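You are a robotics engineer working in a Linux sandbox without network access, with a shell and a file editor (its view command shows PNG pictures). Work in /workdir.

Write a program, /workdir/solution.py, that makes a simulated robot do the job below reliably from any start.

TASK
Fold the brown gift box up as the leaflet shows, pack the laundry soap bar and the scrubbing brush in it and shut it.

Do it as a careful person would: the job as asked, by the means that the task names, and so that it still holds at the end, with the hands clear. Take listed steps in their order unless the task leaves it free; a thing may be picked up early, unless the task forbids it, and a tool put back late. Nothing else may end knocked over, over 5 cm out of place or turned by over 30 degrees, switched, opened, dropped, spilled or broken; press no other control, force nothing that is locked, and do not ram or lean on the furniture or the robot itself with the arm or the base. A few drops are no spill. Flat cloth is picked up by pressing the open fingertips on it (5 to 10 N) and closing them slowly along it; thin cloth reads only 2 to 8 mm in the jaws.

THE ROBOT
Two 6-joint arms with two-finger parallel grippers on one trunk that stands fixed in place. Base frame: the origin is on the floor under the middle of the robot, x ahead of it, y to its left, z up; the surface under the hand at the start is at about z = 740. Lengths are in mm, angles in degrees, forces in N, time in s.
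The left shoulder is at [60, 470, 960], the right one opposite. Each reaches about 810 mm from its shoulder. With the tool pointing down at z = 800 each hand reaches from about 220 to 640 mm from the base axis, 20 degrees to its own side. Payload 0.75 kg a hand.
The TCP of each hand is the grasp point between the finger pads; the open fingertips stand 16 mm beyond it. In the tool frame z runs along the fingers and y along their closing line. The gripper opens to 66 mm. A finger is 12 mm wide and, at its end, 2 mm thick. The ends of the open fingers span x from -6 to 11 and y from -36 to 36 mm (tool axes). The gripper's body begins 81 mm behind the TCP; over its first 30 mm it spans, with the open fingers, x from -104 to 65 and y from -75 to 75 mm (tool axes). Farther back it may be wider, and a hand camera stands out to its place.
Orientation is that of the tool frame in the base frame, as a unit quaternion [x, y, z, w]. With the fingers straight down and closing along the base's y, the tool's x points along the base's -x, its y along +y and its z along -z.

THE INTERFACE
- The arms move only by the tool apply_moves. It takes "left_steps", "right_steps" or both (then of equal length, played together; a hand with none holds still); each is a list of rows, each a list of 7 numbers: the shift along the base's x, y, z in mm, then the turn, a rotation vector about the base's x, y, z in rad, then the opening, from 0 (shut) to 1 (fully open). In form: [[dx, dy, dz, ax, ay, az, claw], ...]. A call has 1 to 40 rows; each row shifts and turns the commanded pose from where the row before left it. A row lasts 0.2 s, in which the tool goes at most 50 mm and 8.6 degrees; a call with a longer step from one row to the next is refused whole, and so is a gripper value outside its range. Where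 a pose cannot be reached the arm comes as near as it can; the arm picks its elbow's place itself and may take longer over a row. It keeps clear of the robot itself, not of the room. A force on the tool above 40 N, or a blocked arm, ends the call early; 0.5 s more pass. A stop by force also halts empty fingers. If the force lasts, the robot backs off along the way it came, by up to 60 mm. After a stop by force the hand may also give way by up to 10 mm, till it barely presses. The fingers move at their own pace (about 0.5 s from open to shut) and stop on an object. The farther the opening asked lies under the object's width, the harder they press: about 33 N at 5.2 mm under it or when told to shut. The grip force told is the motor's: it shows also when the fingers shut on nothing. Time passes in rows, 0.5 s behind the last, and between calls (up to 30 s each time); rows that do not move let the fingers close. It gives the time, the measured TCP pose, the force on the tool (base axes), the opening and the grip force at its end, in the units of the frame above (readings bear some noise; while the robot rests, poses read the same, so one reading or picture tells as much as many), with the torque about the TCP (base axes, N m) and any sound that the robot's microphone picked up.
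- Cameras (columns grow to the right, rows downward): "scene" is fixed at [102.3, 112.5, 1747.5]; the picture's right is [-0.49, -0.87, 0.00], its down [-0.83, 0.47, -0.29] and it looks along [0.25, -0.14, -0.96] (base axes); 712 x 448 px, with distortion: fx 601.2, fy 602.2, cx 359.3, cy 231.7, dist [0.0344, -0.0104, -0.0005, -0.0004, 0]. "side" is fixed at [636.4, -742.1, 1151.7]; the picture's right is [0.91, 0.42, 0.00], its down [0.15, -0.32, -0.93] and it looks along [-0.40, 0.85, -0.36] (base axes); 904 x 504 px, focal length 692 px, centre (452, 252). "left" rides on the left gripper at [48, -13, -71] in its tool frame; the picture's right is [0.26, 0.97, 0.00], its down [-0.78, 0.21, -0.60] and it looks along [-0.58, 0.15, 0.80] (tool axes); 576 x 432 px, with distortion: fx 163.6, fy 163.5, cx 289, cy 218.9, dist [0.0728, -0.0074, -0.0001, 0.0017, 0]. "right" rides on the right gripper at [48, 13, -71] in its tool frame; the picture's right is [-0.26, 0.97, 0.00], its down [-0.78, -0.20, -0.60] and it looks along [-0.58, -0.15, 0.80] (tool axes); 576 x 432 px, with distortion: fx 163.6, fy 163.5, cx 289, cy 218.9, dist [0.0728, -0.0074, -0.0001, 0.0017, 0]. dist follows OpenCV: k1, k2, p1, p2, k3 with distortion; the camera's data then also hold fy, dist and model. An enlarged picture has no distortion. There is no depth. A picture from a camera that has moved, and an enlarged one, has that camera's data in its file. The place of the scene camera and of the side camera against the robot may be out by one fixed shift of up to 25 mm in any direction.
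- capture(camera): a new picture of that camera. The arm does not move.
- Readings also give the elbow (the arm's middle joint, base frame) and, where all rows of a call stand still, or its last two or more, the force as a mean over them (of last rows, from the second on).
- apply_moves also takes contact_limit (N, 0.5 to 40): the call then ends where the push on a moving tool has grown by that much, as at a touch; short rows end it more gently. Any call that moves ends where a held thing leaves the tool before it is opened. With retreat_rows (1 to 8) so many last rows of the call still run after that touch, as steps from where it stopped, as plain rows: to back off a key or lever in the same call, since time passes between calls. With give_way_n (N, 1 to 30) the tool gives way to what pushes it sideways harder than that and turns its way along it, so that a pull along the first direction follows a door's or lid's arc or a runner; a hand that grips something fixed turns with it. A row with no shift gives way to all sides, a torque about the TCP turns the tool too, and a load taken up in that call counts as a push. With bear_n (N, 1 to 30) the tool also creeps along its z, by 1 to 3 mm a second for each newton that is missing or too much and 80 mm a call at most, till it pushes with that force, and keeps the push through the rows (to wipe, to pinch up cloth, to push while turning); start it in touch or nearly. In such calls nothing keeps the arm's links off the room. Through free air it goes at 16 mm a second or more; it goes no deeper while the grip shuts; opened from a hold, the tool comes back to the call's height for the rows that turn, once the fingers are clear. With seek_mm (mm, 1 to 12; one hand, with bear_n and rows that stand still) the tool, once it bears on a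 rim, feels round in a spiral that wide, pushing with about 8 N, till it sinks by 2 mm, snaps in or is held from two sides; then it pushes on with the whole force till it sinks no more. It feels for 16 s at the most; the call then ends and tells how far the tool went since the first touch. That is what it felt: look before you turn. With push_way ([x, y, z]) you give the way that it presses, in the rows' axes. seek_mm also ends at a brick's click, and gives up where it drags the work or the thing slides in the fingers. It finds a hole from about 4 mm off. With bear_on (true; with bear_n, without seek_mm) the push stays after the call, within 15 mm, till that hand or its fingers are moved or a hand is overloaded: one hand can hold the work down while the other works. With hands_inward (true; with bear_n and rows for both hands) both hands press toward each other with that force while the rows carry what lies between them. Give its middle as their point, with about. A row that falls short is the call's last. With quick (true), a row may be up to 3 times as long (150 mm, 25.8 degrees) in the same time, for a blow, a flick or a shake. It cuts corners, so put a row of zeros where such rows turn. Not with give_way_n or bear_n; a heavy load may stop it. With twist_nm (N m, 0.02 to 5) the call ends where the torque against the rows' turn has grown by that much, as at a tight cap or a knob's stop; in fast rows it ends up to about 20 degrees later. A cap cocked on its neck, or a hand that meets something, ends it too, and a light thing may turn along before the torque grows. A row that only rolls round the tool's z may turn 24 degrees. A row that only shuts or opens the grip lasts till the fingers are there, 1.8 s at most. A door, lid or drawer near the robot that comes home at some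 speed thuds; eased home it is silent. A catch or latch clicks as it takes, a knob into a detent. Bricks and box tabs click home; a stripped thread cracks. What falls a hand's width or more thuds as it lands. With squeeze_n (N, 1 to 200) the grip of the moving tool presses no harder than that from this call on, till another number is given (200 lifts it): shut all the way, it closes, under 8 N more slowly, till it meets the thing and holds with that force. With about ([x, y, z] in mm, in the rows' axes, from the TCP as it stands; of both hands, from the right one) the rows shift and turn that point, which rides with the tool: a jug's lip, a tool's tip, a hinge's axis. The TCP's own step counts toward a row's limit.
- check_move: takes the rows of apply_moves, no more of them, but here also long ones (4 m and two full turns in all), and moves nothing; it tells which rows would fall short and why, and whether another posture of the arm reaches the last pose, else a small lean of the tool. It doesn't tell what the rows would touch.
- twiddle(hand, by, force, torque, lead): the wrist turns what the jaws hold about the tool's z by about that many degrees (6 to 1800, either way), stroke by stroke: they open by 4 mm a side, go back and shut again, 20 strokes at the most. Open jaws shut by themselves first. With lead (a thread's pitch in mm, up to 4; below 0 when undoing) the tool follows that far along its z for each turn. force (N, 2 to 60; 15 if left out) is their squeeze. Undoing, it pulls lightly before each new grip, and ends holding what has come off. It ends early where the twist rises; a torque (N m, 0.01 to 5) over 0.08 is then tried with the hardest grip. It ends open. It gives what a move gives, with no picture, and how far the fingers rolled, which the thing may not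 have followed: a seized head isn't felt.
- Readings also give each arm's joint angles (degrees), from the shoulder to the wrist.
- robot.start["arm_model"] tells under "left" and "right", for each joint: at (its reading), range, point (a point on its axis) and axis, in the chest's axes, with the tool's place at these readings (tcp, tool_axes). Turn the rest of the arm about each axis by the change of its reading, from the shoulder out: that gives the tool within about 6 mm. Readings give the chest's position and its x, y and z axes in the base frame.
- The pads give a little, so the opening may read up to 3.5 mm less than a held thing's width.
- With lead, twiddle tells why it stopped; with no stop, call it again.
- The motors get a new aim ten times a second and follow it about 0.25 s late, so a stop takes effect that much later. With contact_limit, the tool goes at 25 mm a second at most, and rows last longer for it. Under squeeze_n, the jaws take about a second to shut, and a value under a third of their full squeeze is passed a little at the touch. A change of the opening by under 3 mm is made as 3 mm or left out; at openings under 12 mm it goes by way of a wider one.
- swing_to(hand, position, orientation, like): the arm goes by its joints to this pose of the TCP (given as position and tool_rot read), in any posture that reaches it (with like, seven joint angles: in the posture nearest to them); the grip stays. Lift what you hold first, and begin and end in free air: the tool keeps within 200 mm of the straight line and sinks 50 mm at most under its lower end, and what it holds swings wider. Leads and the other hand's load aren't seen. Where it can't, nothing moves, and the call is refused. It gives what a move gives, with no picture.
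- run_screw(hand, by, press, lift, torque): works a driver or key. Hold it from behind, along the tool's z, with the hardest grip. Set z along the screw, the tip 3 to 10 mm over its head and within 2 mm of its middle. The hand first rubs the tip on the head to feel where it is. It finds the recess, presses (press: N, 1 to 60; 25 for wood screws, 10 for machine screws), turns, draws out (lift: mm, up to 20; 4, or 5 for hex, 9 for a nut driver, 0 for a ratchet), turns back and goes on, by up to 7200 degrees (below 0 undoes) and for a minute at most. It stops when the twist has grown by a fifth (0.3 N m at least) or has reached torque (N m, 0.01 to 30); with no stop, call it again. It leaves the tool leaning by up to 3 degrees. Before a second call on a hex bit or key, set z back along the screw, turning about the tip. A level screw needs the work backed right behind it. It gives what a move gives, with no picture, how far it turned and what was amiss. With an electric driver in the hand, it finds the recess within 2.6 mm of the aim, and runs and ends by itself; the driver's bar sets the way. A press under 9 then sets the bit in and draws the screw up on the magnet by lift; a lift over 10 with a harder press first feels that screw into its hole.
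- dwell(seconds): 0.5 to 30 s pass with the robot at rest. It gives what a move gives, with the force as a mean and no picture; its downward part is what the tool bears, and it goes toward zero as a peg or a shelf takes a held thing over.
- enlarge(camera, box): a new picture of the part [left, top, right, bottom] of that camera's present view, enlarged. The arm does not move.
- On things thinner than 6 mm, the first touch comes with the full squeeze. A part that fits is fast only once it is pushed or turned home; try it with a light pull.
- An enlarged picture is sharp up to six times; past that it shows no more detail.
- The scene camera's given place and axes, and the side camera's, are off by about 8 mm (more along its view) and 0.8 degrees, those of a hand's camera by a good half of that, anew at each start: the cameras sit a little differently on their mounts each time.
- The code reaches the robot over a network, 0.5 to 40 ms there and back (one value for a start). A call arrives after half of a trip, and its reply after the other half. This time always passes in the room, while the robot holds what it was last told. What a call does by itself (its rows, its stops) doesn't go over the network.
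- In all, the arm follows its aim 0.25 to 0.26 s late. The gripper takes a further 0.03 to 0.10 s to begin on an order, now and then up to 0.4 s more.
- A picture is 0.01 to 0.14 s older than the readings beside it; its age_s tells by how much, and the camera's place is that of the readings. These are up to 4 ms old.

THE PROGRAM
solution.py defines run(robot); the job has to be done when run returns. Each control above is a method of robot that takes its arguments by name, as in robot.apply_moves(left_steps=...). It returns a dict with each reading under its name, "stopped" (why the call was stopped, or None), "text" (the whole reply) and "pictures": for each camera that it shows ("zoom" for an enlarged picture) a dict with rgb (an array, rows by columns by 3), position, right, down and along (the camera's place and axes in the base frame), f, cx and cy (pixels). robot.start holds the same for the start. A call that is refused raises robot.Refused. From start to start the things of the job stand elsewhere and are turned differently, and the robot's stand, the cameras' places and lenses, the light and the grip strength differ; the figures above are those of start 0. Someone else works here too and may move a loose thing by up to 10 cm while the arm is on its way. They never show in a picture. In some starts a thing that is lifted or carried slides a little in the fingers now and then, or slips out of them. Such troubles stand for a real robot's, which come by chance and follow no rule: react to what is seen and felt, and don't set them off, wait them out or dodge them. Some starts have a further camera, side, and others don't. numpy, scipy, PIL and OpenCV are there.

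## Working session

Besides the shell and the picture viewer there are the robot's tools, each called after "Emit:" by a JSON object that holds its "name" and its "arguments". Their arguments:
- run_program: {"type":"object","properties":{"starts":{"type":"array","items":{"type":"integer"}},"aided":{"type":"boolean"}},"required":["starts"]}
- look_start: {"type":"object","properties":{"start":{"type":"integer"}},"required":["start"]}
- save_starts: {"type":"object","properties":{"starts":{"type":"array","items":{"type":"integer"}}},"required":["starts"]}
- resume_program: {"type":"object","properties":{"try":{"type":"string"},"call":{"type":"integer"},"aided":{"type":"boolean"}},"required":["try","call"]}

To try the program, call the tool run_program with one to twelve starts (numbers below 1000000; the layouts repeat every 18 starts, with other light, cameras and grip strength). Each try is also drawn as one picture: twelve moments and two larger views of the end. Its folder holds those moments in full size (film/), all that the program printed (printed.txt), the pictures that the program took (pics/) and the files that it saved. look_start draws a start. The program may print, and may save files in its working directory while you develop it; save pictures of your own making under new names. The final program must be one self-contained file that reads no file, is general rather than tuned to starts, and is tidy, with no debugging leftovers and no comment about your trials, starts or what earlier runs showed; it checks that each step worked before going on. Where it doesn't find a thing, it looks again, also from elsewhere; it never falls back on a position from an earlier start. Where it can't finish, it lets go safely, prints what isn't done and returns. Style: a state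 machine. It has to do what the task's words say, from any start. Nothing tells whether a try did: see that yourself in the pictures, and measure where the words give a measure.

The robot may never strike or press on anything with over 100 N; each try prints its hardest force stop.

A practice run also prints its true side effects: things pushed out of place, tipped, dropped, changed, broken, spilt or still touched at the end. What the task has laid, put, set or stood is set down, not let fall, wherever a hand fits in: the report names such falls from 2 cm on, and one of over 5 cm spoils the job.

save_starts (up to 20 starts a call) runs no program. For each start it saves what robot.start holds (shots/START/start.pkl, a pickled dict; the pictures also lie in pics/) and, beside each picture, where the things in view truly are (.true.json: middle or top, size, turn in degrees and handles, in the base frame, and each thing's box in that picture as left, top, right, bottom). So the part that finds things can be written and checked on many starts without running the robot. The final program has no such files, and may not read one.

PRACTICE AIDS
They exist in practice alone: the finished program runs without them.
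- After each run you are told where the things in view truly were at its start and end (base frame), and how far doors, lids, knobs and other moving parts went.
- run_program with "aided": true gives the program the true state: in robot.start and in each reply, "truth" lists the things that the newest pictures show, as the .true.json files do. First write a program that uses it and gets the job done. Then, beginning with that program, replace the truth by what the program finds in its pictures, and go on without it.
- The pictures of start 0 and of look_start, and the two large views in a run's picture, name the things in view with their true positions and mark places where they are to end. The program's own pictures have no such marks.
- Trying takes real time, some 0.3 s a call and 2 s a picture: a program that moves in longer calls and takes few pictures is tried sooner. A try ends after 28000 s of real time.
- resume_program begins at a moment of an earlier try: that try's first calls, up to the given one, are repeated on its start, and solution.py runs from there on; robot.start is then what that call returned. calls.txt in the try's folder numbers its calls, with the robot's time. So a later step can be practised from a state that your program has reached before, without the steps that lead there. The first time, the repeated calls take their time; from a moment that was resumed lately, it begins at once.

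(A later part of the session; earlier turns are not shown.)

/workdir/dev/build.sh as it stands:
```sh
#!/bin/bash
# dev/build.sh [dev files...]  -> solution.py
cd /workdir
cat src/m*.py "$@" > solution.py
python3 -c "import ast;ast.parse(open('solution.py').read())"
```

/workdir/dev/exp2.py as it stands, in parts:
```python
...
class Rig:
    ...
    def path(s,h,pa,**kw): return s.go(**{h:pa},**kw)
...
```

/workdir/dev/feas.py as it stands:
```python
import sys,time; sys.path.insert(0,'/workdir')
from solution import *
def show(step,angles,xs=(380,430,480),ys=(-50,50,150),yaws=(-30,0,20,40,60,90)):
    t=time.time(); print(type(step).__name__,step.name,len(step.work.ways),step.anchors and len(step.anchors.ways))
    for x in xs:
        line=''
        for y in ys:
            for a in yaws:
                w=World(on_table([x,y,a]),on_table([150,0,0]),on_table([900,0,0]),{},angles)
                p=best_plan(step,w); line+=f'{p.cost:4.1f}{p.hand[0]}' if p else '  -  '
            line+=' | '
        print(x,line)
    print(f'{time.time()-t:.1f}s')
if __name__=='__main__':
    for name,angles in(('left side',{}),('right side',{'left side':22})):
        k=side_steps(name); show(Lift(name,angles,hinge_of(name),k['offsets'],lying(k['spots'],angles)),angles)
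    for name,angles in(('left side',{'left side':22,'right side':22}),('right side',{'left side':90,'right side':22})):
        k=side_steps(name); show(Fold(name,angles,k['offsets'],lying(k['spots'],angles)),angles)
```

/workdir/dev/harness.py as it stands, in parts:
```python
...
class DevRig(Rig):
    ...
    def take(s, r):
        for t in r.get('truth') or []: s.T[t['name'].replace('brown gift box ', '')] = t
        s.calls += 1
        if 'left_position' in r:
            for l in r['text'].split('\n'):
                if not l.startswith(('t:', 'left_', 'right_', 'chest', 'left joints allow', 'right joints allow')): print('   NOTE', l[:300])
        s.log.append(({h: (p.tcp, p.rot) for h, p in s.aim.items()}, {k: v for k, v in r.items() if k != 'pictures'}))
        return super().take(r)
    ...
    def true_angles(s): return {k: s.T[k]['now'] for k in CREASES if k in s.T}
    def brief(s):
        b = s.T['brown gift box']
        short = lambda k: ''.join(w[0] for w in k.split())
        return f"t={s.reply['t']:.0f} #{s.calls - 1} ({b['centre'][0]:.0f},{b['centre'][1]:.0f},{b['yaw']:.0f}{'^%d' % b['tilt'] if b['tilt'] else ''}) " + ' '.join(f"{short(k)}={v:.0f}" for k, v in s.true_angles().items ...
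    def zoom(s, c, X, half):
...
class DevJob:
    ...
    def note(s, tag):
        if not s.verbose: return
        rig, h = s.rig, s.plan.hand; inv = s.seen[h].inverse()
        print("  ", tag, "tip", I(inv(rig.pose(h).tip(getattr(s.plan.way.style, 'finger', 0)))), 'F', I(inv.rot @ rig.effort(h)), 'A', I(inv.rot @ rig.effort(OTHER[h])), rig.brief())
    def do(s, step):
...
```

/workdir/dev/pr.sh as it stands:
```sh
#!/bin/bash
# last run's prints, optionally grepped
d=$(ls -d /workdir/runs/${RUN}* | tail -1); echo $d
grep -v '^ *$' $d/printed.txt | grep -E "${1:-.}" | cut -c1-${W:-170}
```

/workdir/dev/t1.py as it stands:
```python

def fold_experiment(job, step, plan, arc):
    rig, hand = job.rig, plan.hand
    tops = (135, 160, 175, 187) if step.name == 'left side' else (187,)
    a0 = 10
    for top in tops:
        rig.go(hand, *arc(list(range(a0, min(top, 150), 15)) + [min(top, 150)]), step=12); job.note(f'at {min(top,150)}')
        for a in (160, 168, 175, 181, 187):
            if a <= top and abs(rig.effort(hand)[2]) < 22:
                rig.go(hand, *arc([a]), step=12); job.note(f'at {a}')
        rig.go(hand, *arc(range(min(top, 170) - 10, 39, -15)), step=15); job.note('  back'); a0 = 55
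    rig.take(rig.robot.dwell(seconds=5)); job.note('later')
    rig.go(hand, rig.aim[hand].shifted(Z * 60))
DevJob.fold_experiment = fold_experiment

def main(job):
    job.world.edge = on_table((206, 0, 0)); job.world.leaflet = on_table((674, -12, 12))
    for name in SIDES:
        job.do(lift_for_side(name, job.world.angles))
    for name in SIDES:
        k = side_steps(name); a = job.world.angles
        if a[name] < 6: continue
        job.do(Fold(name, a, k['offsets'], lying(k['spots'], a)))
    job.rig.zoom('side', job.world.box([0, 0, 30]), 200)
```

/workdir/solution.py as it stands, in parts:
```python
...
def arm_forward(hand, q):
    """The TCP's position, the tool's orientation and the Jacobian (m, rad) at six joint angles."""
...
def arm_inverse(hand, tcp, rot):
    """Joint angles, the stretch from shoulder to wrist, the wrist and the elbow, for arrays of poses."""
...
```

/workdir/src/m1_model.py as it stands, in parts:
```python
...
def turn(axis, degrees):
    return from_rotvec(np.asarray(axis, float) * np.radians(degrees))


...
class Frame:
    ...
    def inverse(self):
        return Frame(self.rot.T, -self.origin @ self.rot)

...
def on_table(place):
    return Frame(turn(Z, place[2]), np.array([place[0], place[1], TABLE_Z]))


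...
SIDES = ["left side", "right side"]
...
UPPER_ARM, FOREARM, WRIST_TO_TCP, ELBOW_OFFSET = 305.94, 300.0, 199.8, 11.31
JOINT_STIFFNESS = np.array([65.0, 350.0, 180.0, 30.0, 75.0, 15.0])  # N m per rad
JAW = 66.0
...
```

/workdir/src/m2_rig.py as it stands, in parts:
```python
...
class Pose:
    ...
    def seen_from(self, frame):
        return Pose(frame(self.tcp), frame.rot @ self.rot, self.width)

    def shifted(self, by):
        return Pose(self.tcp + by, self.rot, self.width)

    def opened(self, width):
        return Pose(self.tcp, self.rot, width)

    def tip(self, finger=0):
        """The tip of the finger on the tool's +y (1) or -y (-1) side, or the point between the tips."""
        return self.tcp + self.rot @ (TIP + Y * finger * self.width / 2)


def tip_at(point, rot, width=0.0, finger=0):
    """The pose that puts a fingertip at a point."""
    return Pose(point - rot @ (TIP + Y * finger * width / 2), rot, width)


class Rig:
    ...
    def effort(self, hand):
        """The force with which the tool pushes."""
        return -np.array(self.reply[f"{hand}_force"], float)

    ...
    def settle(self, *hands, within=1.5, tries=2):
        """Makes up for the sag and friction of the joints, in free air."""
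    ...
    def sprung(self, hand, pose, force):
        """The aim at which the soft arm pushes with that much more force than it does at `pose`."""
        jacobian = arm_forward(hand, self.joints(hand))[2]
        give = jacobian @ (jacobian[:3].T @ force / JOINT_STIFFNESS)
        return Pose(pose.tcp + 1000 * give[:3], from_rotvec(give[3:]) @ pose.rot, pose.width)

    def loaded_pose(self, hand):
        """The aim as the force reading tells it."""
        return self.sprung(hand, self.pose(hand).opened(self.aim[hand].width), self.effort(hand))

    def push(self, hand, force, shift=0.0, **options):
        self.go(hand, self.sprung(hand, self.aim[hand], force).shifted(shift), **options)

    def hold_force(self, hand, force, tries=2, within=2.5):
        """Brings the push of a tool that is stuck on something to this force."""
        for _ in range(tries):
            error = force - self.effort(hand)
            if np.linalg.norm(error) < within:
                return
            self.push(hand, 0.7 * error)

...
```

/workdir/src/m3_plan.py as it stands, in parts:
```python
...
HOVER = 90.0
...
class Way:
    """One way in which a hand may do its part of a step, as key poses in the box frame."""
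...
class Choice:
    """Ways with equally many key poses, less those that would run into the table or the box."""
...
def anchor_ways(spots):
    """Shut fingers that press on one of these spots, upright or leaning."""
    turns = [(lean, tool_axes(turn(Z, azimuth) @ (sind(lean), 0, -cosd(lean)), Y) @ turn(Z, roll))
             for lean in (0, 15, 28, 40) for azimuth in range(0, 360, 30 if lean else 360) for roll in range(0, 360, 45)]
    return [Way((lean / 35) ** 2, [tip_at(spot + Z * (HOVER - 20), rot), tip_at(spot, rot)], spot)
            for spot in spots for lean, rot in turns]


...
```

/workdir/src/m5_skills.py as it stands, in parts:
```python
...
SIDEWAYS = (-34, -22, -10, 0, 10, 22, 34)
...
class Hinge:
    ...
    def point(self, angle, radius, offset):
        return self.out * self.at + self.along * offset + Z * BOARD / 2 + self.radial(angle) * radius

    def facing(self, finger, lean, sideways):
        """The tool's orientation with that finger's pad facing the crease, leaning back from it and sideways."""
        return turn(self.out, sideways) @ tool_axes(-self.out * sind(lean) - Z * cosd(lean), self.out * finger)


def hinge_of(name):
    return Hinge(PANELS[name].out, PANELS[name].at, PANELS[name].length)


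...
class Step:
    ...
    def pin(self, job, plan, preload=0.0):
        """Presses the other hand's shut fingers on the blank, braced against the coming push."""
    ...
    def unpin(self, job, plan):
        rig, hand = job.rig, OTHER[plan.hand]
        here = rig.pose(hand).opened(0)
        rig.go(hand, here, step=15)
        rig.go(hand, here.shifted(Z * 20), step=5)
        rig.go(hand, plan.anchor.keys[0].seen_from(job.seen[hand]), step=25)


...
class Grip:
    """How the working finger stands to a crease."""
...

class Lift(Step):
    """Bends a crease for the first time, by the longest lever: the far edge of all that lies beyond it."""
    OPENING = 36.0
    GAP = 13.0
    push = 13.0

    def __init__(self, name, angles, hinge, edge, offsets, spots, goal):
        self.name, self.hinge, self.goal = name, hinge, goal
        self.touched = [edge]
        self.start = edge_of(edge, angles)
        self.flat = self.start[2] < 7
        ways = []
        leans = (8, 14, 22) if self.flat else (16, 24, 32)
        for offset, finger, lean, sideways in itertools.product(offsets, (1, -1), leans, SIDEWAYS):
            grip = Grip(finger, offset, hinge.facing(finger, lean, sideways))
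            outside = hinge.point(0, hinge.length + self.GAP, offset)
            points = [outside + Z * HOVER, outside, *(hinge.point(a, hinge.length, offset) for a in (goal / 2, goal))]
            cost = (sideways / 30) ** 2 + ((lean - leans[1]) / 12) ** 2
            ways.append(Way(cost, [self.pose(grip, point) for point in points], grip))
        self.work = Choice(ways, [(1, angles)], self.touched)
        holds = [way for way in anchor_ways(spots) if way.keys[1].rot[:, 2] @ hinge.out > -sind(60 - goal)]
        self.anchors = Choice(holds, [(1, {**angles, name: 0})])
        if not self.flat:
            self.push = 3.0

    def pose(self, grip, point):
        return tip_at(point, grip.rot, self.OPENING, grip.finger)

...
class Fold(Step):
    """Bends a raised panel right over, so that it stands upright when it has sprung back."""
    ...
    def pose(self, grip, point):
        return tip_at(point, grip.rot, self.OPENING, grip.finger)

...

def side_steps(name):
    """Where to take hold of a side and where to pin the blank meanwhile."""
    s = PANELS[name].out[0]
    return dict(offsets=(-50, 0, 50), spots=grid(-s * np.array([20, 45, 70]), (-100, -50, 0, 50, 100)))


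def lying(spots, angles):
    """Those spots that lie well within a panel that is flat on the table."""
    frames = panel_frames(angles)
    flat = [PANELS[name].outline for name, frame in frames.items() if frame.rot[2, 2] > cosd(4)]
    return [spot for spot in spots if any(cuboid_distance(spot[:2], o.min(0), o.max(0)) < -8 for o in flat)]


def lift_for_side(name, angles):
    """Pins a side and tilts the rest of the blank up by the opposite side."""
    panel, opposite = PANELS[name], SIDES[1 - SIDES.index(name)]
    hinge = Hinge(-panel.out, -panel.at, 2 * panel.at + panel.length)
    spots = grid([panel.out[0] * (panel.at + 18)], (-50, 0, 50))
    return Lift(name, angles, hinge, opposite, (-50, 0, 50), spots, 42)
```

```bash
cd /workdir; cat > dev/creep.py <<'EOF'
import pickle,sys,glob,numpy as np
from scipy.spatial.transform import Rotation as Rot
np.set_printoptions(precision=1,suppress=True,linewidth=220)
def go(run,h,name,a,b,sgn):
    run=sorted(glob.glob('/workdir/runs/'+run+'*'))[-1]
    L=pickle.load(open(run+'/log.pkl','rb')); T={}; print(run,h)
    for i,(cmd,r) in enumerate(L):
        for t in r.get('truth') or []: T[t['name'].replace('brown gift box ','')]=t
        if 'left_position' not in r or not a<=i<b: continue
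        bx=T['brown gift box']; B=Rot.from_euler('z',bx['yaw'],degrees=True).as_matrix(); O=np.array([*bx['centre'][:2],740])
        R=B.T@Rot.from_quat(r[h+'_tool_rot']).as_matrix(); f=np.sign(R[0,1]*sgn); tip=np.array([2.5,f*r[h+'_width']/2,16]); p=B.T@(np.array(r[h+'_position'])-O)+R@tip
        th=np.radians(T[name]['now']); d=np.array([sgn*p[0]-91.5,p[2]-1.4])
        print(i,r['t'],T[name]['now'],'up-face %.2f radial %.1f'%(d@[-np.sin(th),np.cos(th)],d@[np.cos(th),np.sin(th)]),'y %.1f'%p[1],'lean %.1f side %.1f yaw %.1f'%(np.degrees(np.arcsin(-sgn*R[0,2])),np.degrees(np.arcsin(R[1,2])),np.degrees(np.arcsin(R[1,1]))),'w',r[h+'_width'],-B.T@r[h+'_force'])
go('022','right','left side',12,25,-1); go('022','left','right side',40,53,1); go('019','left','left side',int(sys.argv[1]),int(sys.argv[2]),-1)
EOF
python3 dev/creep.py 14 70 | cut -c1-130
```

```text
/workdir/runs/022_start15 right
12 16.2 -0.0 up-face 1.39 radial 70.7 y -50.1 lean 14.0 side -0.1 yaw 0.1 w 36.3 [ 3.3  1.  -6.4]
13 19.7 0.0 up-face 1.78 radial 55.7 y -49.3 lean 13.0 side -0.3 yaw -0.1 w 36.7 [ 7.4  1.7 -1.8]
14 20.5 -0.0 up-face 1.45 radial 55.2 y -49.6 lean 13.1 side -0.4 yaw 0.2 w 37.8 [13.1  1.  -5. ]
15 21.2 -0.0 up-face 1.45 radial 55.2 y -49.8 lean 13.1 side -0.6 yaw 0.7 w 38.6 [14.7 -0.5 -3.6]
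16 22.5 1.7 up-face 1.40 radial 54.7 y -50.2 lean 13.0 side -0.8 yaw 0.5 w 40.2 [21.9  2.7 -1.2]
17 23.2 1.7 up-face 1.38 radial 54.8 y -50.1 lean 12.8 side -0.7 yaw 0.4 w 39.8 [11.1 -1.1  0.7]
18 24.0 1.9 up-face 1.46 radial 54.8 y -50.3 lean 12.7 side -0.6 yaw 0.5 w 38.6 [10.1 -2.   3.4]
19 24.7 2.8 up-face 1.68 radial 54.7 y -50.5 lean 12.6 side -0.8 yaw 0.2 w 39.0 [10.5 -1.2  4.2]
20 25.5 4.6 up-face 1.72 radial 54.8 y -50.6 lean 12.3 side -0.8 yaw 0.2 w 39.4 [10.7 -0.8  5.6]
21 26.2 8.2 up-face 1.98 radial 54.8 y -50.7 lean 12.2 side -0.7 yaw 0.2 w 39.8 [13.2  0.5  5.1]
22 26.9 11.4 up-face 2.06 radial 54.9 y -50.7 lean 12.5 side -0.7 yaw 0.3 w 40.2 [14.1 -0.6  4.7]
23 27.6 15.6 up-face 2.08 radial 54.9 y -50.9 lean 12.4 side -0.8 yaw 0.4 w 40.6 [16.1  0.5  4.6]
24 28.4 4.6 up-face 36.17 radial 32.1 y -58.4 lean 15.5 side -0.2 yaw 0.7 w 36.3 [-1.6 -0.   3.1]
/workdir/runs/022_start15 left
40 54.3 0.0 up-face -0.03 radial 68.7 y 52.2 lean 13.2 side -1.3 yaw 0.7 w 35.9 [-8.4 10.1 -4.6]
41 55.0 0.0 up-face 0.51 radial 56.2 y 47.6 lean 13.9 side -1.6 yaw 1.5 w 36.7 [-5.8 -9.9 -2.5]
42 56.3 -0.0 up-face 0.51 radial 54.8 y 47.8 lean 14.6 side -1.1 yaw 1.1 w 39.4 [-13.1  -2.5  -2.5]
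43 57.0 -0.0 up-face 0.50 radial 55.5 y 47.4 lean 14.6 side -1.0 yaw 0.9 w 39.4 [-12.   -1.8  -5.2]
44 57.7 -0.0 up-face 0.54 radial 55.5 y 47.8 lean 14.7 side -0.9 yaw 1.1 w 39.8 [-14.5   0.1  -2.5]
45 58.5 0.8 up-face 0.71 radial 56.0 y 45.8 lean 15.0 side -0.5 yaw 0.7 w 39.8 [-14.3  -3.7   0.2]
46 59.2 0.8 up-face 0.58 radial 55.9 y 46.6 lean 15.3 side -0.4 yaw 0.7 w 40.2 [-16.2   3.    2. ]
47 59.9 1.0 up-face 0.83 radial 54.9 y 46.9 lean 15.4 side -0.1 yaw 0.7 w 39.8 [-15.4   2.6   3.8]
48 60.6 4.3 up-face 0.92 radial 55.5 y 46.8 lean 15.5 side 0.0 yaw 0.8 w 39.8 [-14.8   2.1   2.9]
49 61.4 7.5 up-face 0.71 radial 55.8 y 46.9 lean 15.5 side 0.1 yaw 1.3 w 39.0 [-14.5   5.1   4.3]
50 62.1 10.0 up-face 0.97 radial 55.6 y 47.1 lean 15.6 side 0.0 yaw 1.2 w 38.6 [-12.8  -0.8   4.5]
51 62.8 14.1 up-face 1.19 radial 55.8 y 47.2 lean 15.7 side 0.1 yaw 1.6 w 39.0 [-13.3  -0.2   3.8]
52 63.5 0.1 up-face 21.94 radial -15.1 y 31.5 lean 17.6 side 1.6 yaw -4.4 w 35.9 [0.9 6.4 3.1]
/workdir/runs/019_start12 left
14 19.2 0.0 up-face 5.46 radial 69.6 y 1.4 lean 10.4 side 0.1 yaw 0.0 w 40.0 [ 2.5 -5.1 -1.1]
15 19.9 0.0 up-face 5.53 radial 69.4 y 1.0 lean 10.5 side 0.0 yaw 0.0 w 40.0 [ 0.8 -0.6 -3. ]
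16 22.1 0.0 up-face -0.40 radial 70.2 y 0.3 lean 10.2 side -0.3 yaw -0.2 w 40.0 [  3.5  -4.5 -11.2]
17 25.6 -0.0 up-face -0.41 radial 54.8 y 1.9 lean 9.8 side 0.1 yaw -0.9 w 40.6 [  7.8 -11.3 -10.7]
18 26.3 0.0 up-face -0.43 radial 54.6 y 2.0 lean 9.8 side 0.3 yaw -0.7 w 40.9 [ 9.  -0.3 -6.1]
19 27.0 -0.0 up-face -0.53 radial 54.5 y 2.0 lean 9.8 side 0.3 yaw -0.6 w 40.9 [ 8.3  1.4 -3. ]
20 27.7 -0.0 up-face -0.55 radial 54.5 y 2.1 lean 9.8 side 0.4 yaw -0.6 w 41.2 [ 9.4 -1.5 -1.8]
21 28.4 0.1 up-face -0.58 radial 54.3 y 2.2 lean 9.9 side 0.5 yaw -0.8 w 41.4 [10.8 -2.  -0.7]
22 29.2 0.2 up-face -0.48 radial 54.2 y 2.2 lean 10.0 side 0.6 yaw -0.8 w 41.2 [9.  1.  1.7]
23 29.9 0.4 up-face -0.39 radial 54.2 y 3.1 lean 9.8 side 0.8 yaw -0.8 w 40.9 [6.7 1.8 2.7]
24 30.6 1.1 up-face -0.20 radial 53.9 y 3.3 lean 9.7 side 1.0 yaw -1.1 w 41.2 [8.1 2.5 3.8]
25 31.4 2.9 up-face -0.23 radial 53.9 y 3.0 lean 9.5 side 1.2 yaw -1.5 w 41.2 [5.6 2.2 6.1]
26 32.2 4.7 up-face -0.03 radial 53.9 y 3.0 lean 9.6 side 1.2 yaw -1.8 w 41.2 [7.7 0.9 5.3]
27 33.0 7.0 up-face 0.22 radial 53.7 y 3.1 lean 9.6 side 1.2 yaw -1.6 w 41.4 [ 9.3 -0.9  5.5]
28 33.7 10.1 up-face 0.09 radial 53.7 y 3.0 lean 9.7 side 1.1 yaw -1.8 w 41.4 [8.2 0.9 6. ]
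29 34.4 13.4 up-face 0.39 radial 53.8 y 3.1 lean 9.9 side 1.1 yaw -1.9 w 41.4 [8.2 1.3 5.8]
30 35.1 16.4 up-face 0.57 radial 53.7 y 3.0 lean 9.8 side 1.2 yaw -1.7 w 41.2 [ 7.8 -0.9  6.3]
31 35.8 3.4 up-face 21.01 radial 42.7 y 5.1 lean 10.4 side 0.8 yaw -1.0 w 40.0 [1.  2.3 3.3]
33 37.2 3.4 up-face 37.03 radial 54.4 y 6.7 lean 11.6 side -0.0 yaw 1.1 w 40.0 [-3.7  5.5  3.4]
34 37.9 3.4 up-face 32.17 radial 73.9 y 2.7 lean 5.9 side -0.7 yaw -0.0 w 40.0 [ 3.3 -5.1 -1.1]
35 38.8 3.4 up-face 11.96 radial 72.4 y 0.2 lean 5.8 side -1.0 yaw 0.1 w 40.0 [ 0.1 -0.2 -2.1]
36 39.5 3.4 up-face -0.79 radial 71.8 y 5.5 lean 4.9 side 0.2 yaw -0.1 w 40.0 [ 3.1 -6.5 -0.6]
37 40.3 3.4 up-face 1.19 radial 70.5 y 2.9 lean 4.9 side 0.2 yaw -0.1 w 40.0 [ 2.7 -4.3 -1.4]
38 42.4 -0.0 up-face -0.63 radial 70.8 y 3.5 lean 4.6 side 0.4 yaw 0.1 w 39.8 [ 4.5 -5.8 -7.8]
39 45.9 1.7 up-face -1.84 radial 53.9 y 2.1 lean 4.4 side 0.7 yaw -0.2 w 40.0 [ 9.4 -9.6 -9. ]
40 46.6 1.5 up-face -1.90 radial 54.8 y 2.2 lean 4.6 side 0.7 yaw -0.6 w 41.2 [ 8.4  2.8 -3.1]
41 47.4 1.0 up-face -2.04 radial 54.5 y 2.3 lean 4.9 side 0.8 yaw -1.0 w 42.3 [18.1 -4.3 -2.6]
42 48.1 1.0 up-face -1.75 radial 54.5 y 2.8 lean 4.7 side 1.1 yaw -0.9 w 42.0 [13.9  0.8 -3.4]
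43 48.8 1.2 up-face -1.83 radial 54.3 y 2.9 lean 4.7 side 1.1 yaw -1.3 w 41.7 [13.9 -0.8 -1. ]
44 49.5 1.6 up-face -1.67 radial 54.3 y 0.5 lean 4.6 side 1.3 yaw -0.2 w 41.7 [11.9  2.1  0.8]
45 50.2 2.1 up-face -1.63 radial 54.2 y 0.6 lean 4.6 side 1.4 yaw -0.3 w 41.7 [12.   1.   1.1]
46 50.9 2.5 up-face -1.68 radial 54.1 y 0.6 lean 4.5 side 1.5 yaw -0.4 w 41.7 [13.9  0.9  3.2]
47 51.7 3.6 up-face -1.62 radial 54.2 y 0.9 lean 4.5 side 1.7 yaw -0.3 w 41.7 [10.9  4.7  3.2]
48 52.4 5.9 up-face -1.41 radial 54.0 y 0.9 lean 4.4 side 1.8 yaw -0.9 w 42.0 [13.1  1.9  4. ]
49 53.1 8.4 up-face -1.33 radial 53.9 y 0.7 lean 4.4 side 1.8 yaw -0.8 w 41.7 [12.3  0.6  4.6]
50 53.8 11.5 up-face -1.25 radial 53.8 y 1.0 lean 4.5 side 1.8 yaw -1.0 w 42.0 [13.6  0.2  4.6]
51 54.5 14.2 up-face -1.14 radial 53.8 y 0.8 lean 4.5 side 1.7 yaw -0.9 w 42.0 [14.  -0.5  4.3]
52 55.3 18.7 up-face -0.94 radial 53.7 y 0.9 lean 4.7 side 1.7 yaw -0.9 w 42.0 [12.9  0.4  3.3]
53 56.0 21.6 up-face -0.72 radial 53.8 y 0.8 lean 4.7 side 1.7 yaw -0.9 w 42.0 [12.8  0.7  3.5]
54 56.7 26.5 up-face -0.63 radial 53.6 y 0.8 lean 4.9 side 1.4 yaw -0.8 w 42.0 [12.9 -1.4  2.3]
55 57.4 31.7 up-face -0.42 radial 53.5 y 0.9 lean 5.1 side 1.4 yaw -0.5 w 42.0 [12.7 -0.5  0.4]
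56 58.1 39.4 up-face -0.11 radial 53.9 y 1.1 lean 5.4 side 1.1 yaw -0.1 w 41.7 [13.  -0.  -2.6]
57 58.9 50.9 up-face -1.99 radial 52.0 y 2.1 lean 5.8 side 0.8 yaw 0.7 w 41.2 [ 8.9  2.4 -0.7]
59 60.2 85.4 up-face 0.48 radial 46.3 y 11.9 lean 6.6 side 0.0 yaw 2.6 w 40.6 [ 7.8 -5.2  1.1]
60 61.5 97.2 up-face 0.30 radial 50.5 y 11.8 lean 6.4 side 0.0 yaw 2.6 w 40.6 [ 8.2 -4.7  0.7]
61 62.8 104.8 up-face 8.63 radial 58.8 y 11.2 lean 6.8 side -0.3 yaw 3.3 w 40.0 [ 4.8 -4.9 -1.1]
62 64.6 52.2 up-face 53.11 radial 23.8 y 14.7 lean 6.9 side -0.2 yaw 3.7 w 40.0 [ 4.7 -4.6 -0.8]
63 66.1 47.7 up-face 6.10 radial 21.8 y 12.9 lean 7.1 side -0.5 yaw 3.9 w 40.0 [-1.4  2.6 -1.7]
64 69.2 46.4 up-face 62.88 radial 7.1 y 14.7 lean 6.8 side -0.1 yaw 4.0 w 40.0 [ 6.9 -6.6 -1.6]
65 70.9 46.4 up-face 6.67 radial 21.8 y 12.2 lean 7.2 side -0.6 yaw 3.9 w 40.0 [-2.1  1.5 -1.7]
66 74.8 46.4 up-face 72.10 radial -0.4 y 12.8 lean 7.1 side -0.7 yaw 1.1 w 40.0 [ 19.8 -21.1 -14.1]
68 76.8 46.4 up-face 6.41 radial 22.8 y 10.7 lean 7.2 side -0.6 yaw 3.9 w 40.0 [-1.6  0.9 -3. ]
69 81.1 46.4 up-face 71.55 radial 0.6 y 11.4 lean 7.3 side -1.0 yaw 0.7 w 40.0 [-3.2  2.3 -1. ]
```

```bash
cd /workdir
cat > dev/t2.py <<'EOF'

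class Direct(Lift):
    OPENING = 50.0
    def __init__(self, name, angles, follow, hold):
        k = side_steps(name); self.follow, self.hold = follow, hold
        Lift.__init__(self, name, angles, hinge_of(name), name, k['offsets'], lying(k['spots'], angles), 42)
        for way in self.work.ways: way.cost = 0
        self.work.cost = np.array([(abs(w.keys[1].rot[:, 2] @ self.hinge.out) * 8) ** 2 + (w.keys[1].rot[:, 2] @ self.hinge.along * 3) ** 2 for w in self.work.ways])
        self.anchors = Choice([w for w in anchor_ways(lying(k['spots'], angles)) if w.style @ self.hinge.out < -60], [(1, angles)])
        self.push = 12
    def follow_edge(self, job, plan):
        rig, hand, grip, hinge = job.rig, plan.hand, plan.way.style, self.hinge
        box = job.seen[hand]
        first = box.inverse()(rig.pose(hand).tip(grip.finger))
        rig.push(hand, 6 * Z); turned = 0
        for _ in range(30):
            spoke = box.inverse()(rig.pose(hand).tip(grip.finger)) - first + hinge.out * hinge.length
            angle = np.degrees(np.arctan2(spoke[2], spoke @ hinge.out))
            radial, tangent = box.rot @ hinge.radial(angle), box.rot @ hinge.radial(angle + 90)
            job.note(f"edge {angle:.0f} lean {np.degrees(np.arcsin(-rig.pose(hand).rot[:, 2] @ box.rot @ hinge.out)):.0f}")
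            if angle > self.goal or -rig.effort(hand) @ radial < 3: break
            if self.hold and angle > 6: rig.take(rig.robot.dwell(seconds=8)); self.hold = 0; job.note('held')
            more = max(0, self.follow * angle - turned); turned += more
            aim = rig.aim[hand]
            rig.aim[hand] = aim
            error = -self.push * radial - rig.effort(hand)
            goal = rig.sprung(hand, aim, 0.35 * (error - tangent * (error @ tangent))).shifted(4 * tangent)
            rig.go(hand, tip_at(goal.tip(grip.finger), turn(box.rot @ np.cross(hinge.out, Z), more) @ goal.rot, self.OPENING, grip.finger), step=6)
        rig.aim[hand] = rig.loaded_pose(hand)
        rig.go(hand, rig.pose(hand).opened(self.OPENING), step=15)
def main(job):
    job.world.edge = on_table((206, 0, 0)); job.world.leaflet = on_table((674, -12, 12))
    for name, follow, hold in zip(SIDES, (0, 0.5), (1, 0)):
        job.do(Direct(name, job.world.angles, follow, hold))
    for name in SIDES:
        k = side_steps(name); a = job.world.angles
        if a[name] < 6: continue
        job.do(Fold(name, a, k['offsets'], lying(k['spots'], a)))
    job.rig.zoom('side', job.world.box([0, 0, 30]), 200)
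EOF
sed -i 's/leans = (8, 14, 22) if self.flat/leans = (6, 14, 22) if self.flat/' src/m5_skills.py
dev/build.sh dev/harness.py dev/t1.py dev/t2.py
```

```text
(no output)
```

Emit:
{"name": "run_program", "arguments": {"starts": [15], "aided": true}}

```text
start 15: the program ran to its end; ended at 65 s after 55 calls; force stops 0; side effects: none; picture: runs/025_start15/film.png
truly, at the start (base frame, mm): brown gift box middle [398.0, 58.0, 741.0], turned 38.0 degrees; laundry soap bar middle [357.0, -330.0, 754.0], turned 12.0 degrees; brown gift box inside top [397.0, 60.0, 743.0], turned 38.0 degrees; scrubbing brush middle [336.0, -225.0, 755.0], turned 8.0 degrees; brown gift box back wall middle [333.0, 141.0, 741.0], turned to -0.0 degrees (shut 90.0, open 0.0); brown gift box left back ear middle [240.0, 65.0, 741.0], turned to 0.0 degrees (shut 90.0, open 0.0); brown gift box left side middle [303.0, -16.0, 741.0], turned to 0.0 degrees (shut 90.0, open 0.0); brown gift box lid middle [271.0, 220.0, 741.0], turned to -0.0 degrees (shut 90.0, open 0.0); brown gift box right back ear middle [429.0, 213.0, 741.0], turned to 0.0 degrees (shut 90.0, open 0.0); brown gift box right side middle [493.0, 133.0, 741.0], turned to -0.0 degrees (shut 90.0, open 0.0); brown gift box left lid wing middle [184.0, 156.0, 741.0], turned to 0.0 degrees (shut 90.0, open 0.0); brown gift box left front ear middle [367.0, -96.0, 741.0], turned to -0.0 degrees (shut 90.0, open 0.0); brown gift box front wall middle [463.0, -24.0, 741.0], turned to -0.0 degrees (shut 90.0, open 0.0); brown gift box right lid wing middle [355.0, 290.0, 741.0], turned to 0.0 degrees (shut 90.0, open 0.0); brown gift box wall top middle [483.0, -50.0, 741.0], turned to -0.0 degrees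 (shut 90.0, open 0.0); brown gift box right front ear middle [556.0, 52.0, 741.0], turned to -0.0 degrees (shut 90.0, open 0.0)
truly, at the end (base frame, mm): brown gift box middle [396.0, 54.0, 742.0], turned 38.0 degrees; laundry soap bar middle [357.0, -330.0, 754.0], turned 12.0 degrees; brown gift box inside top [395.0, 56.0, 743.0], turned 38.0 degrees; scrubbing brush middle [336.0, -225.0, 755.0], turned 8.0 degrees; brown gift box left side middle [301.0, -19.0, 742.0], turned to 1.1 degrees (shut 90.0, open 0.0); brown gift box right side middle [490.0, 128.0, 742.0], turned to 0.1 degrees (shut 90.0, open 0.0); brown gift box left back ear middle [238.0, 62.0, 742.0], turned to 0.0 degrees (shut 90.0, open 0.0); brown gift box right back ear middle [427.0, 209.0, 742.0], turned to 0.0 degrees (shut 90.0, open 0.0); brown gift box back wall middle [331.0, 137.0, 742.0], turned to 0.0 degrees (shut 90.0, open 0.0); brown gift box right front ear middle [553.0, 47.0, 742.0], turned to 0.0 degrees (shut 90.0, open 0.0); brown gift box left front ear middle [364.0, -100.0, 742.0], turned to 0.0 degrees (shut 90.0, open 0.0); brown gift box front wall middle [460.0, -29.0, 742.0], turned to 0.0 degrees (shut 90.0, open 0.0); brown gift box left lid wing middle [182.0, 152.0, 742.0], turned to 0.0 degrees (shut 90.0, open 0.0); brown gift box lid middle [270.0, 216.0, 742.0], turned to -0.0 degrees (shut 90.0, open 0.0); brown gift box wall top middle [480.0, -54.0, 742.0], turned to -0.0 degrees (shut 90.0, open 0.0); brown gift box right lid wing middle [353.0, 286.0, 742.0], turned to 0.0 degrees (shut 90.0, open 0.0)
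truly, parts that move: brown gift box back wall turns from 90 (shut) to 0 (open) degrees: -0 at the start, -0 to -0 on the way, 0 at the end; brown gift box left back ear turns from 90 (shut) to 0 (open) degrees: 0 at the start, 0 to 0 on the way, 0 at the end; brown gift box left side turns from 90 (shut) to 0 (open) degrees: 0 at the start, 0 to 1.6 on the way, 1.1 at the end; brown gift box lid turns from 90 (shut) to 0 (open) degrees: -0 at the start, -0 to -0 on the way, -0 at the end; brown gift box right back ear turns from 90 (shut) to 0 (open) degrees: 0 at the start, 0 to 0 on the way, 0 at the end; brown gift box right side turns from 90 (shut) to 0 (open) degrees: -0 at the start, -0 to 13.8 on the way, 0.1 at the end; brown gift box left lid wing turns from 90 (shut) to 0 (open) degrees: 0 at the start, 0 to 0 on the way, 0 at the end; brown gift box left front ear turns from 90 (shut) to 0 (open) degrees: -0 at the start, -0 to -0 on the way, 0 at the end
```

```bash
cd /workdir; dev/pr.sh
```

```text
/workdir/runs/025_start15
== Direct left side right cost 0.7 way 0.0 z [ 1.   0.  -9.9] tip [-136.9    0.     4. ] anchor [70.   0.   2.8] [  0.   0. -10.] 0.0s
   edge 1 lean 5 tip -146,0,3 F 15,2,-1 A -4,-2,-28 t=18 #13 (398,58,38) 
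   edge 1 lean 5 tip -146,-0,3 F 11,-1,1 A -4,-3,-28 t=19 #14 (398,58,38) 
   edge 2 lean 5 tip -147,-4,3 F 11,0,2 A -4,-1,-28 t=20 #15 (398,58,38) 
   edge 3 lean 4 tip -146,-9,4 F 11,1,2 A -4,-2,-28 t=21 #16 (398,58,38) ls=2
   edge 3 lean 4 tip -146,-11,5 F 8,1,3 A -4,-1,-26 t=21 #17 (398,58,38) ls=2
   edge 17 lean 6 tip -128,-25,14 F -1,-1,4 A -3,-4,-28 t=22 #18 (398,58,38) 
   down tip -129,-21,14 F -3,-1,3 A -4,-3,-29 t=23 #19 (398,58,38) 
   off tip -165,-18,57 F -1,-0,3 A -3,-2,-28 t=25 #21 (398,58,38) 
   done t=28 #24 (398,59,38) 
== Direct right side left cost 0.9 way 0.0 z [-1.   0.  -9.9] tip [136.9  50.    4. ] anchor [-70.   50.    2.8] [ 2.2  1.3 -9.7] 0.0s
   edge 0 lean 7 tip 146,50,1 F -12,-3,0 A 11,2,-30 t=53 #40 (397,59,38) 
   edge 0 lean 7 tip 146,50,1 F -12,2,2 A 11,2,-31 t=54 #41 (397,59,38) 
   edge 0 lean 7 tip 146,50,1 F -13,4,4 A 11,1,-33 t=55 #42 (397,59,38) 
   edge 3 lean 7 tip 145,50,4 F -13,1,4 A 11,3,-32 t=55 #43 (397,59,38) rs=3
   edge 6 lean 6 tip 145,50,7 F -12,4,4 A 9,3,-29 t=56 #44 (397,59,38) rs=6
   edge 10 lean 5 tip 145,50,11 F -13,6,4 A 11,1,-30 t=57 #45 (397,59,38) rs=10
   edge 14 lean 2 tip 144,49,14 F -11,2,4 A 11,3,-33 t=58 #46 (397,58,38) rs=14
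   edge 92 lean 2 tip 88,30,23 F -2,8,2 A 9,2,-29 t=59 #47 (397,58,38) 
   down tip 94,26,25 F 0,0,3 A 8,0,-29 t=60 #48 (397,58,38) 
   off tip 137,18,69 F -0,-0,3 A 7,1,-27 t=62 #50 (398,58,38) 
   done t=65 #53 (396,54,38) 
END t=65 #55 (396,54,38) 
```

```bash
cd /workdir; cat > dev/jl.py <<'EOF'
import pickle,sys,glob; sys.path.insert(0,'/workdir')
from solution import *
run=sorted(glob.glob('/workdir/runs/'+sys.argv[1]+'*'))[-1]; h=sys.argv[2]; a,b=int(sys.argv[3]),int(sys.argv[4])
L=pickle.load(open(run+'/log.pkl','rb')); T={}; last=None
for i,(cmd,r) in enumerate(L):
    for t in r.get('truth') or []: T[t['name'].replace('brown gift box ','')]=t
    if 'left_position' not in r or not a<=i<b: continue
    bx=T['brown gift box']; B=turn(Z,bx['yaw'])
    q=arm_inverse(h,np.array(r[h+'_position']),Rotation.from_quat(r[h+'_tool_rot']).as_matrix())[0]; qc=arm_inverse(h,*cmd[h])[0]
    J=arm_forward(h,q)[2]; tau=-J.T@np.r_[r[h+'_force'],r[h+'_moment']]
    print(i,'dq',(q-last if last is not None else q).round(1),'err',(qc-q).round(1),'tau',tau.round(1),'F',-B.T@r[h+'_force']); last=q
EOF
python3 dev/jl.py 025 right 8 19; python3 dev/jl.py 025 left 35 48
```

```text
8 dq [ 63.4  40.5  86.5  -3.5  47.  117.9] err [-0.   0.1  0.6  0.  -0.  -0.1] tau [ 0.1  1.   0.8 -0.   0.1 -0. ] F [-1.2 -0.5 -1.9]
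9 dq [-0.1  0.1  0.7 -0.  -0.4 -0. ] err [ 0.1 -0.  -0.1  0.   0.4 -0.1] tau [-0.3  1.4  1.3 -0.1  0.4 -0. ] F [-1.4 -1.3 -2.1]
10 dq [-0.   0.8  0.2 -0.  -0.7  0. ] err [ 0.1 -0.8 -0.2  0.1  1.1 -0.2] tau [ 0.1  2.4 -0.1 -0.  -0.9  0. ] F [ 3.8  1.9 -6.9]
11 dq [-0.7  2.7 -5.5  0.4  3.5 -1.6] err [-0.4  0.5 -0.8 -0.1 -0.3  0.2] tau [-0.3  1.7 -2.8 -0.1 -2.4  0. ] F [12.7  5.1 -8.3]
12 dq [-0.   0.1 -0.2  0.   0.2 -0.1] err [-1.8  0.2 -0.8 -1.  -0.3  0.2] tau [-2.7  0.3 -2.7 -0.9 -1.8 -0. ] F [12.  -0.5 -4.4]
13 dq [ 0.   0.  -0.3 -0.3  0.5  0.6] err [-1.8 -0.3 -1.  -0.7 -0.8 -0.4] tau [-1.9 -2.2 -5.1 -0.9 -2.8 -0.1] F [15.1  2.3 -1.3]
14 dq [-0.1  0.  -0.   0.2  0.1 -0.2] err [-1.9 -0.7 -0.9 -1.  -0.3 -0.3] tau [-2.4 -2.4 -3.8 -1.  -1.8 -0.1] F [10.7 -0.6  1.2]
15 dq [-0.4 -0.1 -0.  -0.1  0.5 -0.2] err [-1.5 -1.1 -1.  -0.8 -0.4 -0.1] tau [-2.  -3.1 -4.2 -0.8 -1.9 -0.1] F [10.7  0.1  2.4]
16 dq [-0.5  0.  -0.2  0.   0.9 -0.4] err [-1.  -1.6 -0.9 -0.9 -0.8  0.2] tau [-1.4 -2.9 -4.3 -0.7 -2.1 -0.1] F [10.7  1.4  1.7]
17 dq [-0.1 -0.1 -0.1 -0.4  0.2  0.1] err [-1.2 -1.9 -1.  -0.6 -0.6  0.1] tau [-1.  -3.  -3.7 -0.6 -1.6 -0. ] F [8.3 1.2 2.8]
18 dq [-2.  -0.3 -1.4 -0.5  0.3 -0.3] err [ 0.3 -2.   0.2 -0.4 -0.5  0.3] tau [-0.4 -1.8 -0.6 -0.2  0.3 -0.1] F [-0.6 -1.1  4.2]
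35 dq [ 32.6  46.6  76.7   6.1  58.4 -20.7] err [ 2.  -0.5  1.1  0.7  0.3  0.4] tau [ 3.1  4.7  4.4  0.9  1.6 -0. ] F [-8.2  5.8 -6.2]
36 dq [ 1.5 -0.1  0.   0.7 -0.1  0.9] err [ 2.2 -0.6  0.3  1.3  0.1 -0.4] tau [ 3.2  1.   0.1  1.3 -0.2 -0.1] F [-5.7 -3.  -2.5]
37 dq [ 0.  -0.   0.1  0.1 -0.   0.1] err [ 3.8 -0.3  0.4  2.3  0.8 -0.5] tau [ 4.7  1.1  0.1  1.9 -0.1 -0. ] F [-8.3 -4.9 -2.5]
38 dq [-0.2  0.1 -0.2  0.4  0.7 -0.9] err [ 4.7 -0.1  0.9  2.3  0.7  0.4] tau [6.6 1.4 2.5 2.4 1.5 0. ] F [-14.4   2.8  -0.2]
39 dq [-0.   0.   0.   0.  -0.   0.1] err [ 4.2 -0.1  0.9  1.9  0.4  0.3] tau [ 6.3  0.8  0.9  2.2  0.5 -0.1] F [-12.2  -2.   -0.8]
40 dq [-0.  0. -0. -0. -0.  0.] err [ 4.2 -0.6  0.4  2.1  0.4  0.3] tau [6.2 0.3 0.4 2.3 0.4 0. ] F [-12.   -2.7   0. ]
41 dq [0. 0. 0. 0. 0. 0.] err [ 4.1 -1.   0.5  1.9  1.   0.4] tau [ 5.7  0.   1.6  2.1  1.5 -0. ] F [-12.2   1.9   2.5]
42 dq [-0.  -0.1  0.   0.   0.2 -0. ] err [ 4.1 -1.4  0.4  1.9  1.2  0.6] tau [ 5.5 -0.5  2.   2.   1.9  0.1] F [-12.6   4.3   4.5]
43 dq [-0.  -0.1 -0.3  0.1  0.6  0.4] err [ 4.4 -1.8  0.5  1.6  0.7  0.4] tau [ 6.2 -0.7  1.   2.2  1.4 -0.1] F [-12.8   0.7   3.8]
44 dq [ 0.4 -0.4  0.1 -1.1  0.1  1.4] err [ 4.5 -2.1  0.8  1.3  0.4  0.2] tau [ 5.7 -0.5  1.8  1.9  1.8 -0.1] F [-12.4   3.6   4.1]
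45 dq [ 0.6 -0.8  0.6 -1.5 -0.4  1.6] err [ 4.6 -2.   0.4  1.3  0.4  0.2] tau [ 5.8 -0.5  2.1  1.9  1.8 -0.1] F [-13.3   5.7   4.3]
46 dq [ 1.1 -0.4  0.1 -2.6 -0.3  2.7] err [ 4.7 -2.3  0.6  1.5 -0.1 -0.2] tau [ 5.3 -1.2  0.7  1.7  0.9 -0.2] F [-11.3   2.3   4. ]
47 dq [ 6.6 -1.1  0.4 -0.4 -0.8  1. ] err [-0.7 -1.7  0.4  0.1  0.5  0.6] tau [ 0.3  0.5  2.4  0.   1.5 -0. ] F [-1.8  8.4  1.8]
```

```bash
cd /workdir
python3 - <<'EOF'
p='/workdir/src/m5_skills.py'
s=open(p).read()
a=s.index("class Lift(Step):"); b=s.index("def side_steps(name):")
s=s[:a]+'''class Raise(Step):
    """Gets a pad under an edge that lies on the table and carries it round its crease."""
    OPENING = 30.0
    GAP = 12.0
    push = 14.0

    def grips(self, offsets):
        for offset, finger, lean, sideways in itertools.product(offsets, (1, -1), (13, 20, 28), SIDEWAYS):
            cost = (sideways / 30) ** 2 + ((lean - 20) / 12) ** 2
            yield cost, Grip(finger, offset, self.hinge.facing(finger, lean, sideways))

    def pose(self, grip, point):
        return tip_at(point, grip.rot, self.OPENING, grip.finger)

    def outside(self, grip):
        return self.pose(grip, self.hinge.point(0, self.hinge.length + self.GAP, grip.offset))

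    def on_arc(self, grip, angle):
        return self.pose(grip, self.hinge.point(angle, self.hinge.length - np.interp(angle, (0, 60), (3, 15)), grip.offset))

    def allows(self, way, world):
        return world.edge.inverse()(world.box(way.keys[1].tip(way.style.finger)))[0] > 15

    def slide_in(self, job, plan, distance, rests):
        """Lets the fingertip down on the table and slides it against the edge."""
        rig, hand = job.rig, plan.hand
        inward = -job.seen[hand].rot @ self.hinge.out
        sliding = dict(bear_n=3, push_way=[0, 0, -1])
        rig.go(hand, *[rig.aim[hand]] * rests, **sliding)
        rig.aim[hand] = rig.pose(hand).opened(self.OPENING)
        rig.go(hand, rig.aim[hand].shifted(inward * distance), step=1.5, **sliding)
        rig.aim[hand] = rig.loaded_pose(hand)
        job.note("slid")

    def nick(self, job, plan):
        """Lifts the edge a few millimetres by friction and leaves it there, held by the crease."""
        rig, hand, finger = job.rig, plan.hand, plan.way.style.finger
        inward = -job.seen[hand].rot @ self.hinge.out
        rig.hold_force(hand, inward * self.push - 2 * Z, tries=3, within=3)
        low = rig.pose(hand).tip(finger)
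        job.note("set")
        rig.push(hand, 4 * Z)
        for _ in range(10):
            job.note("up")
            if rig.pose(hand).tip(finger)[2] - low[2] > self.NICK:
                break
            rig.push(hand, inward * 0.3 * (self.push - rig.effort(hand) @ inward), 2.5 * Z)
        here = rig.pose(hand).opened(self.OPENING)
        rig.go(hand, here, here.shifted(-inward * 10), step=6)
        job.note("let go")
        rig.go(hand, tip_at(low - inward * self.GAP + 3 * Z, here.rot, self.OPENING, finger))
        rig.settle(hand, within=2.5, tries=1)

    def get_under(self, job, plan):
        rig, hand = job.rig, plan.hand
        rig.go(hand, self.outside(plan.way.style).shifted(Z * 7).seen_from(job.seen[hand]), step=25)
        rig.settle(hand)
        self.slide_in(job, plan, self.GAP + 9, 8)
        self.nick(job, plan)
        self.slide_in(job, plan, self.GAP + 10, 5)

    def sweep(self, job, plan, angles, step=10):
        """Goes along the arc, pushing toward the crease while the panel is low."""
        rig, hand, box = job.rig, plan.hand, job.seen[plan.hand]
        poses = [rig.sprung(hand, self.on_arc(plan.way.style, a).seen_from(box),
                            -box.rot @ self.hinge.out * np.interp(a, (15, 90, 150), (11, 5, 0))) for a in angles]
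        rig.go(hand, *poses, step=step)


class Fold(Raise):
    """Bends a short panel right over, so that it stands upright when it has sprung back."""
    NICK = 4.0

    def __init__(self, name, angles, offsets, spots):
        self.name, self.hinge, self.touched = name, hinge_of(name), [name]
        bends = (45, 90, 135, 175)
        ways = [Way(cost, [self.outside(grip).shifted(Z * HOVER), self.outside(grip), *(self.on_arc(grip, a) for a in bends)], grip)
                for cost, grip in self.grips(offsets)]
        stages = [{**angles, name: a} for a in bends]
        self.work = Choice(ways, [(1, angles), *enumerate(stages, 2)], self.touched)
        self.anchors = Choice(anchor_ways(spots), [(1, stage) for stage in stages[1:]])

    def perform(self, job, plan):
        rig, hand, grip = job.rig, plan.hand, plan.way.style
        box = job.seen[hand]
        self.pin(job, plan, self.hinge.out * 6)
        self.get_under(job, plan)
        for a in (0, 5, 12, 20, 35, 60):
            self.sweep(job, plan, [a], step=5); job.note(f"scoop {a}")
        arc = lambda angles: [self.on_arc(grip, a).seen_from(box) for a in angles]
        job.fold_experiment(self, plan, arc)
        self.unpin(job, plan)


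'''+s[b:]
s=s[:s.index("\n\ndef lift_for_side")]
open(p,'w').write(s)
p='/workdir/dev/t1.py'
s=open(p).read()
s=s[:s.index("class Margin")].replace("a0 = 10","a0 = 70")+'''
def main(job):
    job.world.edge = on_table((206, 0, 0)); job.world.leaflet = on_table((674, -12, 12))
    for name in SIDES:
        k = side_steps(name); a = job.world.angles
        job.do(Fold(name, a, k['offsets'], lying(k['spots'], a)))
    job.rig.zoom('side', job.world.box([0, 0, 30]), 200)
'''
open(p,'w').write(s)
p='/workdir/dev/harness.py'
s=open(p).read()
s=s.replace("""={v:.0f}" for k, v in s.true_angles().items() if abs(v) > 1.5)""","""={v:.{int(v < 9)}f}" for k, v in s.true_angles().items() if abs(v) > 0.6)""")
open(p,'w').write(s)
p='/workdir/src/m1_model.py'
s=open(p).read()
s=s.replace("[65.0, 350.0, 180.0, 30.0, 75.0, 15.0]","[78.0, 260.0, 210.0, 55.0, 110.0, 20.0]")
open(p,'w').write(s)
EOF
dev/build.sh dev/harness.py dev/t1.py; python3 - <<'EOF'
import sys; sys.path.insert(0,'/workdir/dev')
from feas import *
for name,angles in(('left side',{}),('right side',{'left side':90})):
    k=side_steps(name); show(Fold(name,angles,k['offsets'],lying(k['spots'],angles)),angles)
EOF
```

```text
Fold left side 124 3581
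380  2.3l  -    -   1.9r 0.7r 0.6r |  3.5l  -    -   1.2r 0.9r 0.6r |  5.1l  -    -   1.4r 1.8r 1.3r | 
430  1.0l 4.2l 3.8r 1.9r 0.7r 0.6r |  3.6l 4.2r 1.9r 1.1r 0.7r 0.6r |  5.9l 4.6r 2.2r 2.1r 2.6r 1.8r | 
480  2.1l 3.7l 3.1r 1.5r 1.2r 0.6r |  2.2l 3.7r 2.3r 1.6r 1.1r 0.7r |  5.1l 3.8r 3.8r  -    -   3.0r | 
2.6s
Fold right side 124 1831
380  2.4r 4.6r 2.8l 2.1l 2.3l 2.7l |  2.0r 4.6l 2.4l 2.6l 2.9l 2.7l |  3.2r 5.5l 4.9l 4.2l  -   4.0l | 
430  3.2r  -   4.4l 2.3l 2.2l 2.3l |  2.6r  -   4.3l 3.0l 3.1l 2.7l |   -    -   6.3l  -    -   4.6l | 
480  5.1r  -    -   2.9l 2.3l 2.6l |  4.6r  -   7.4l 3.6l 3.8l 2.8l |   -    -    -    -    -   4.9l | 
1.7sTraceback (most recent call last):
  File "<stdin>", line 103, in <module>
ValueError: substring not found
```

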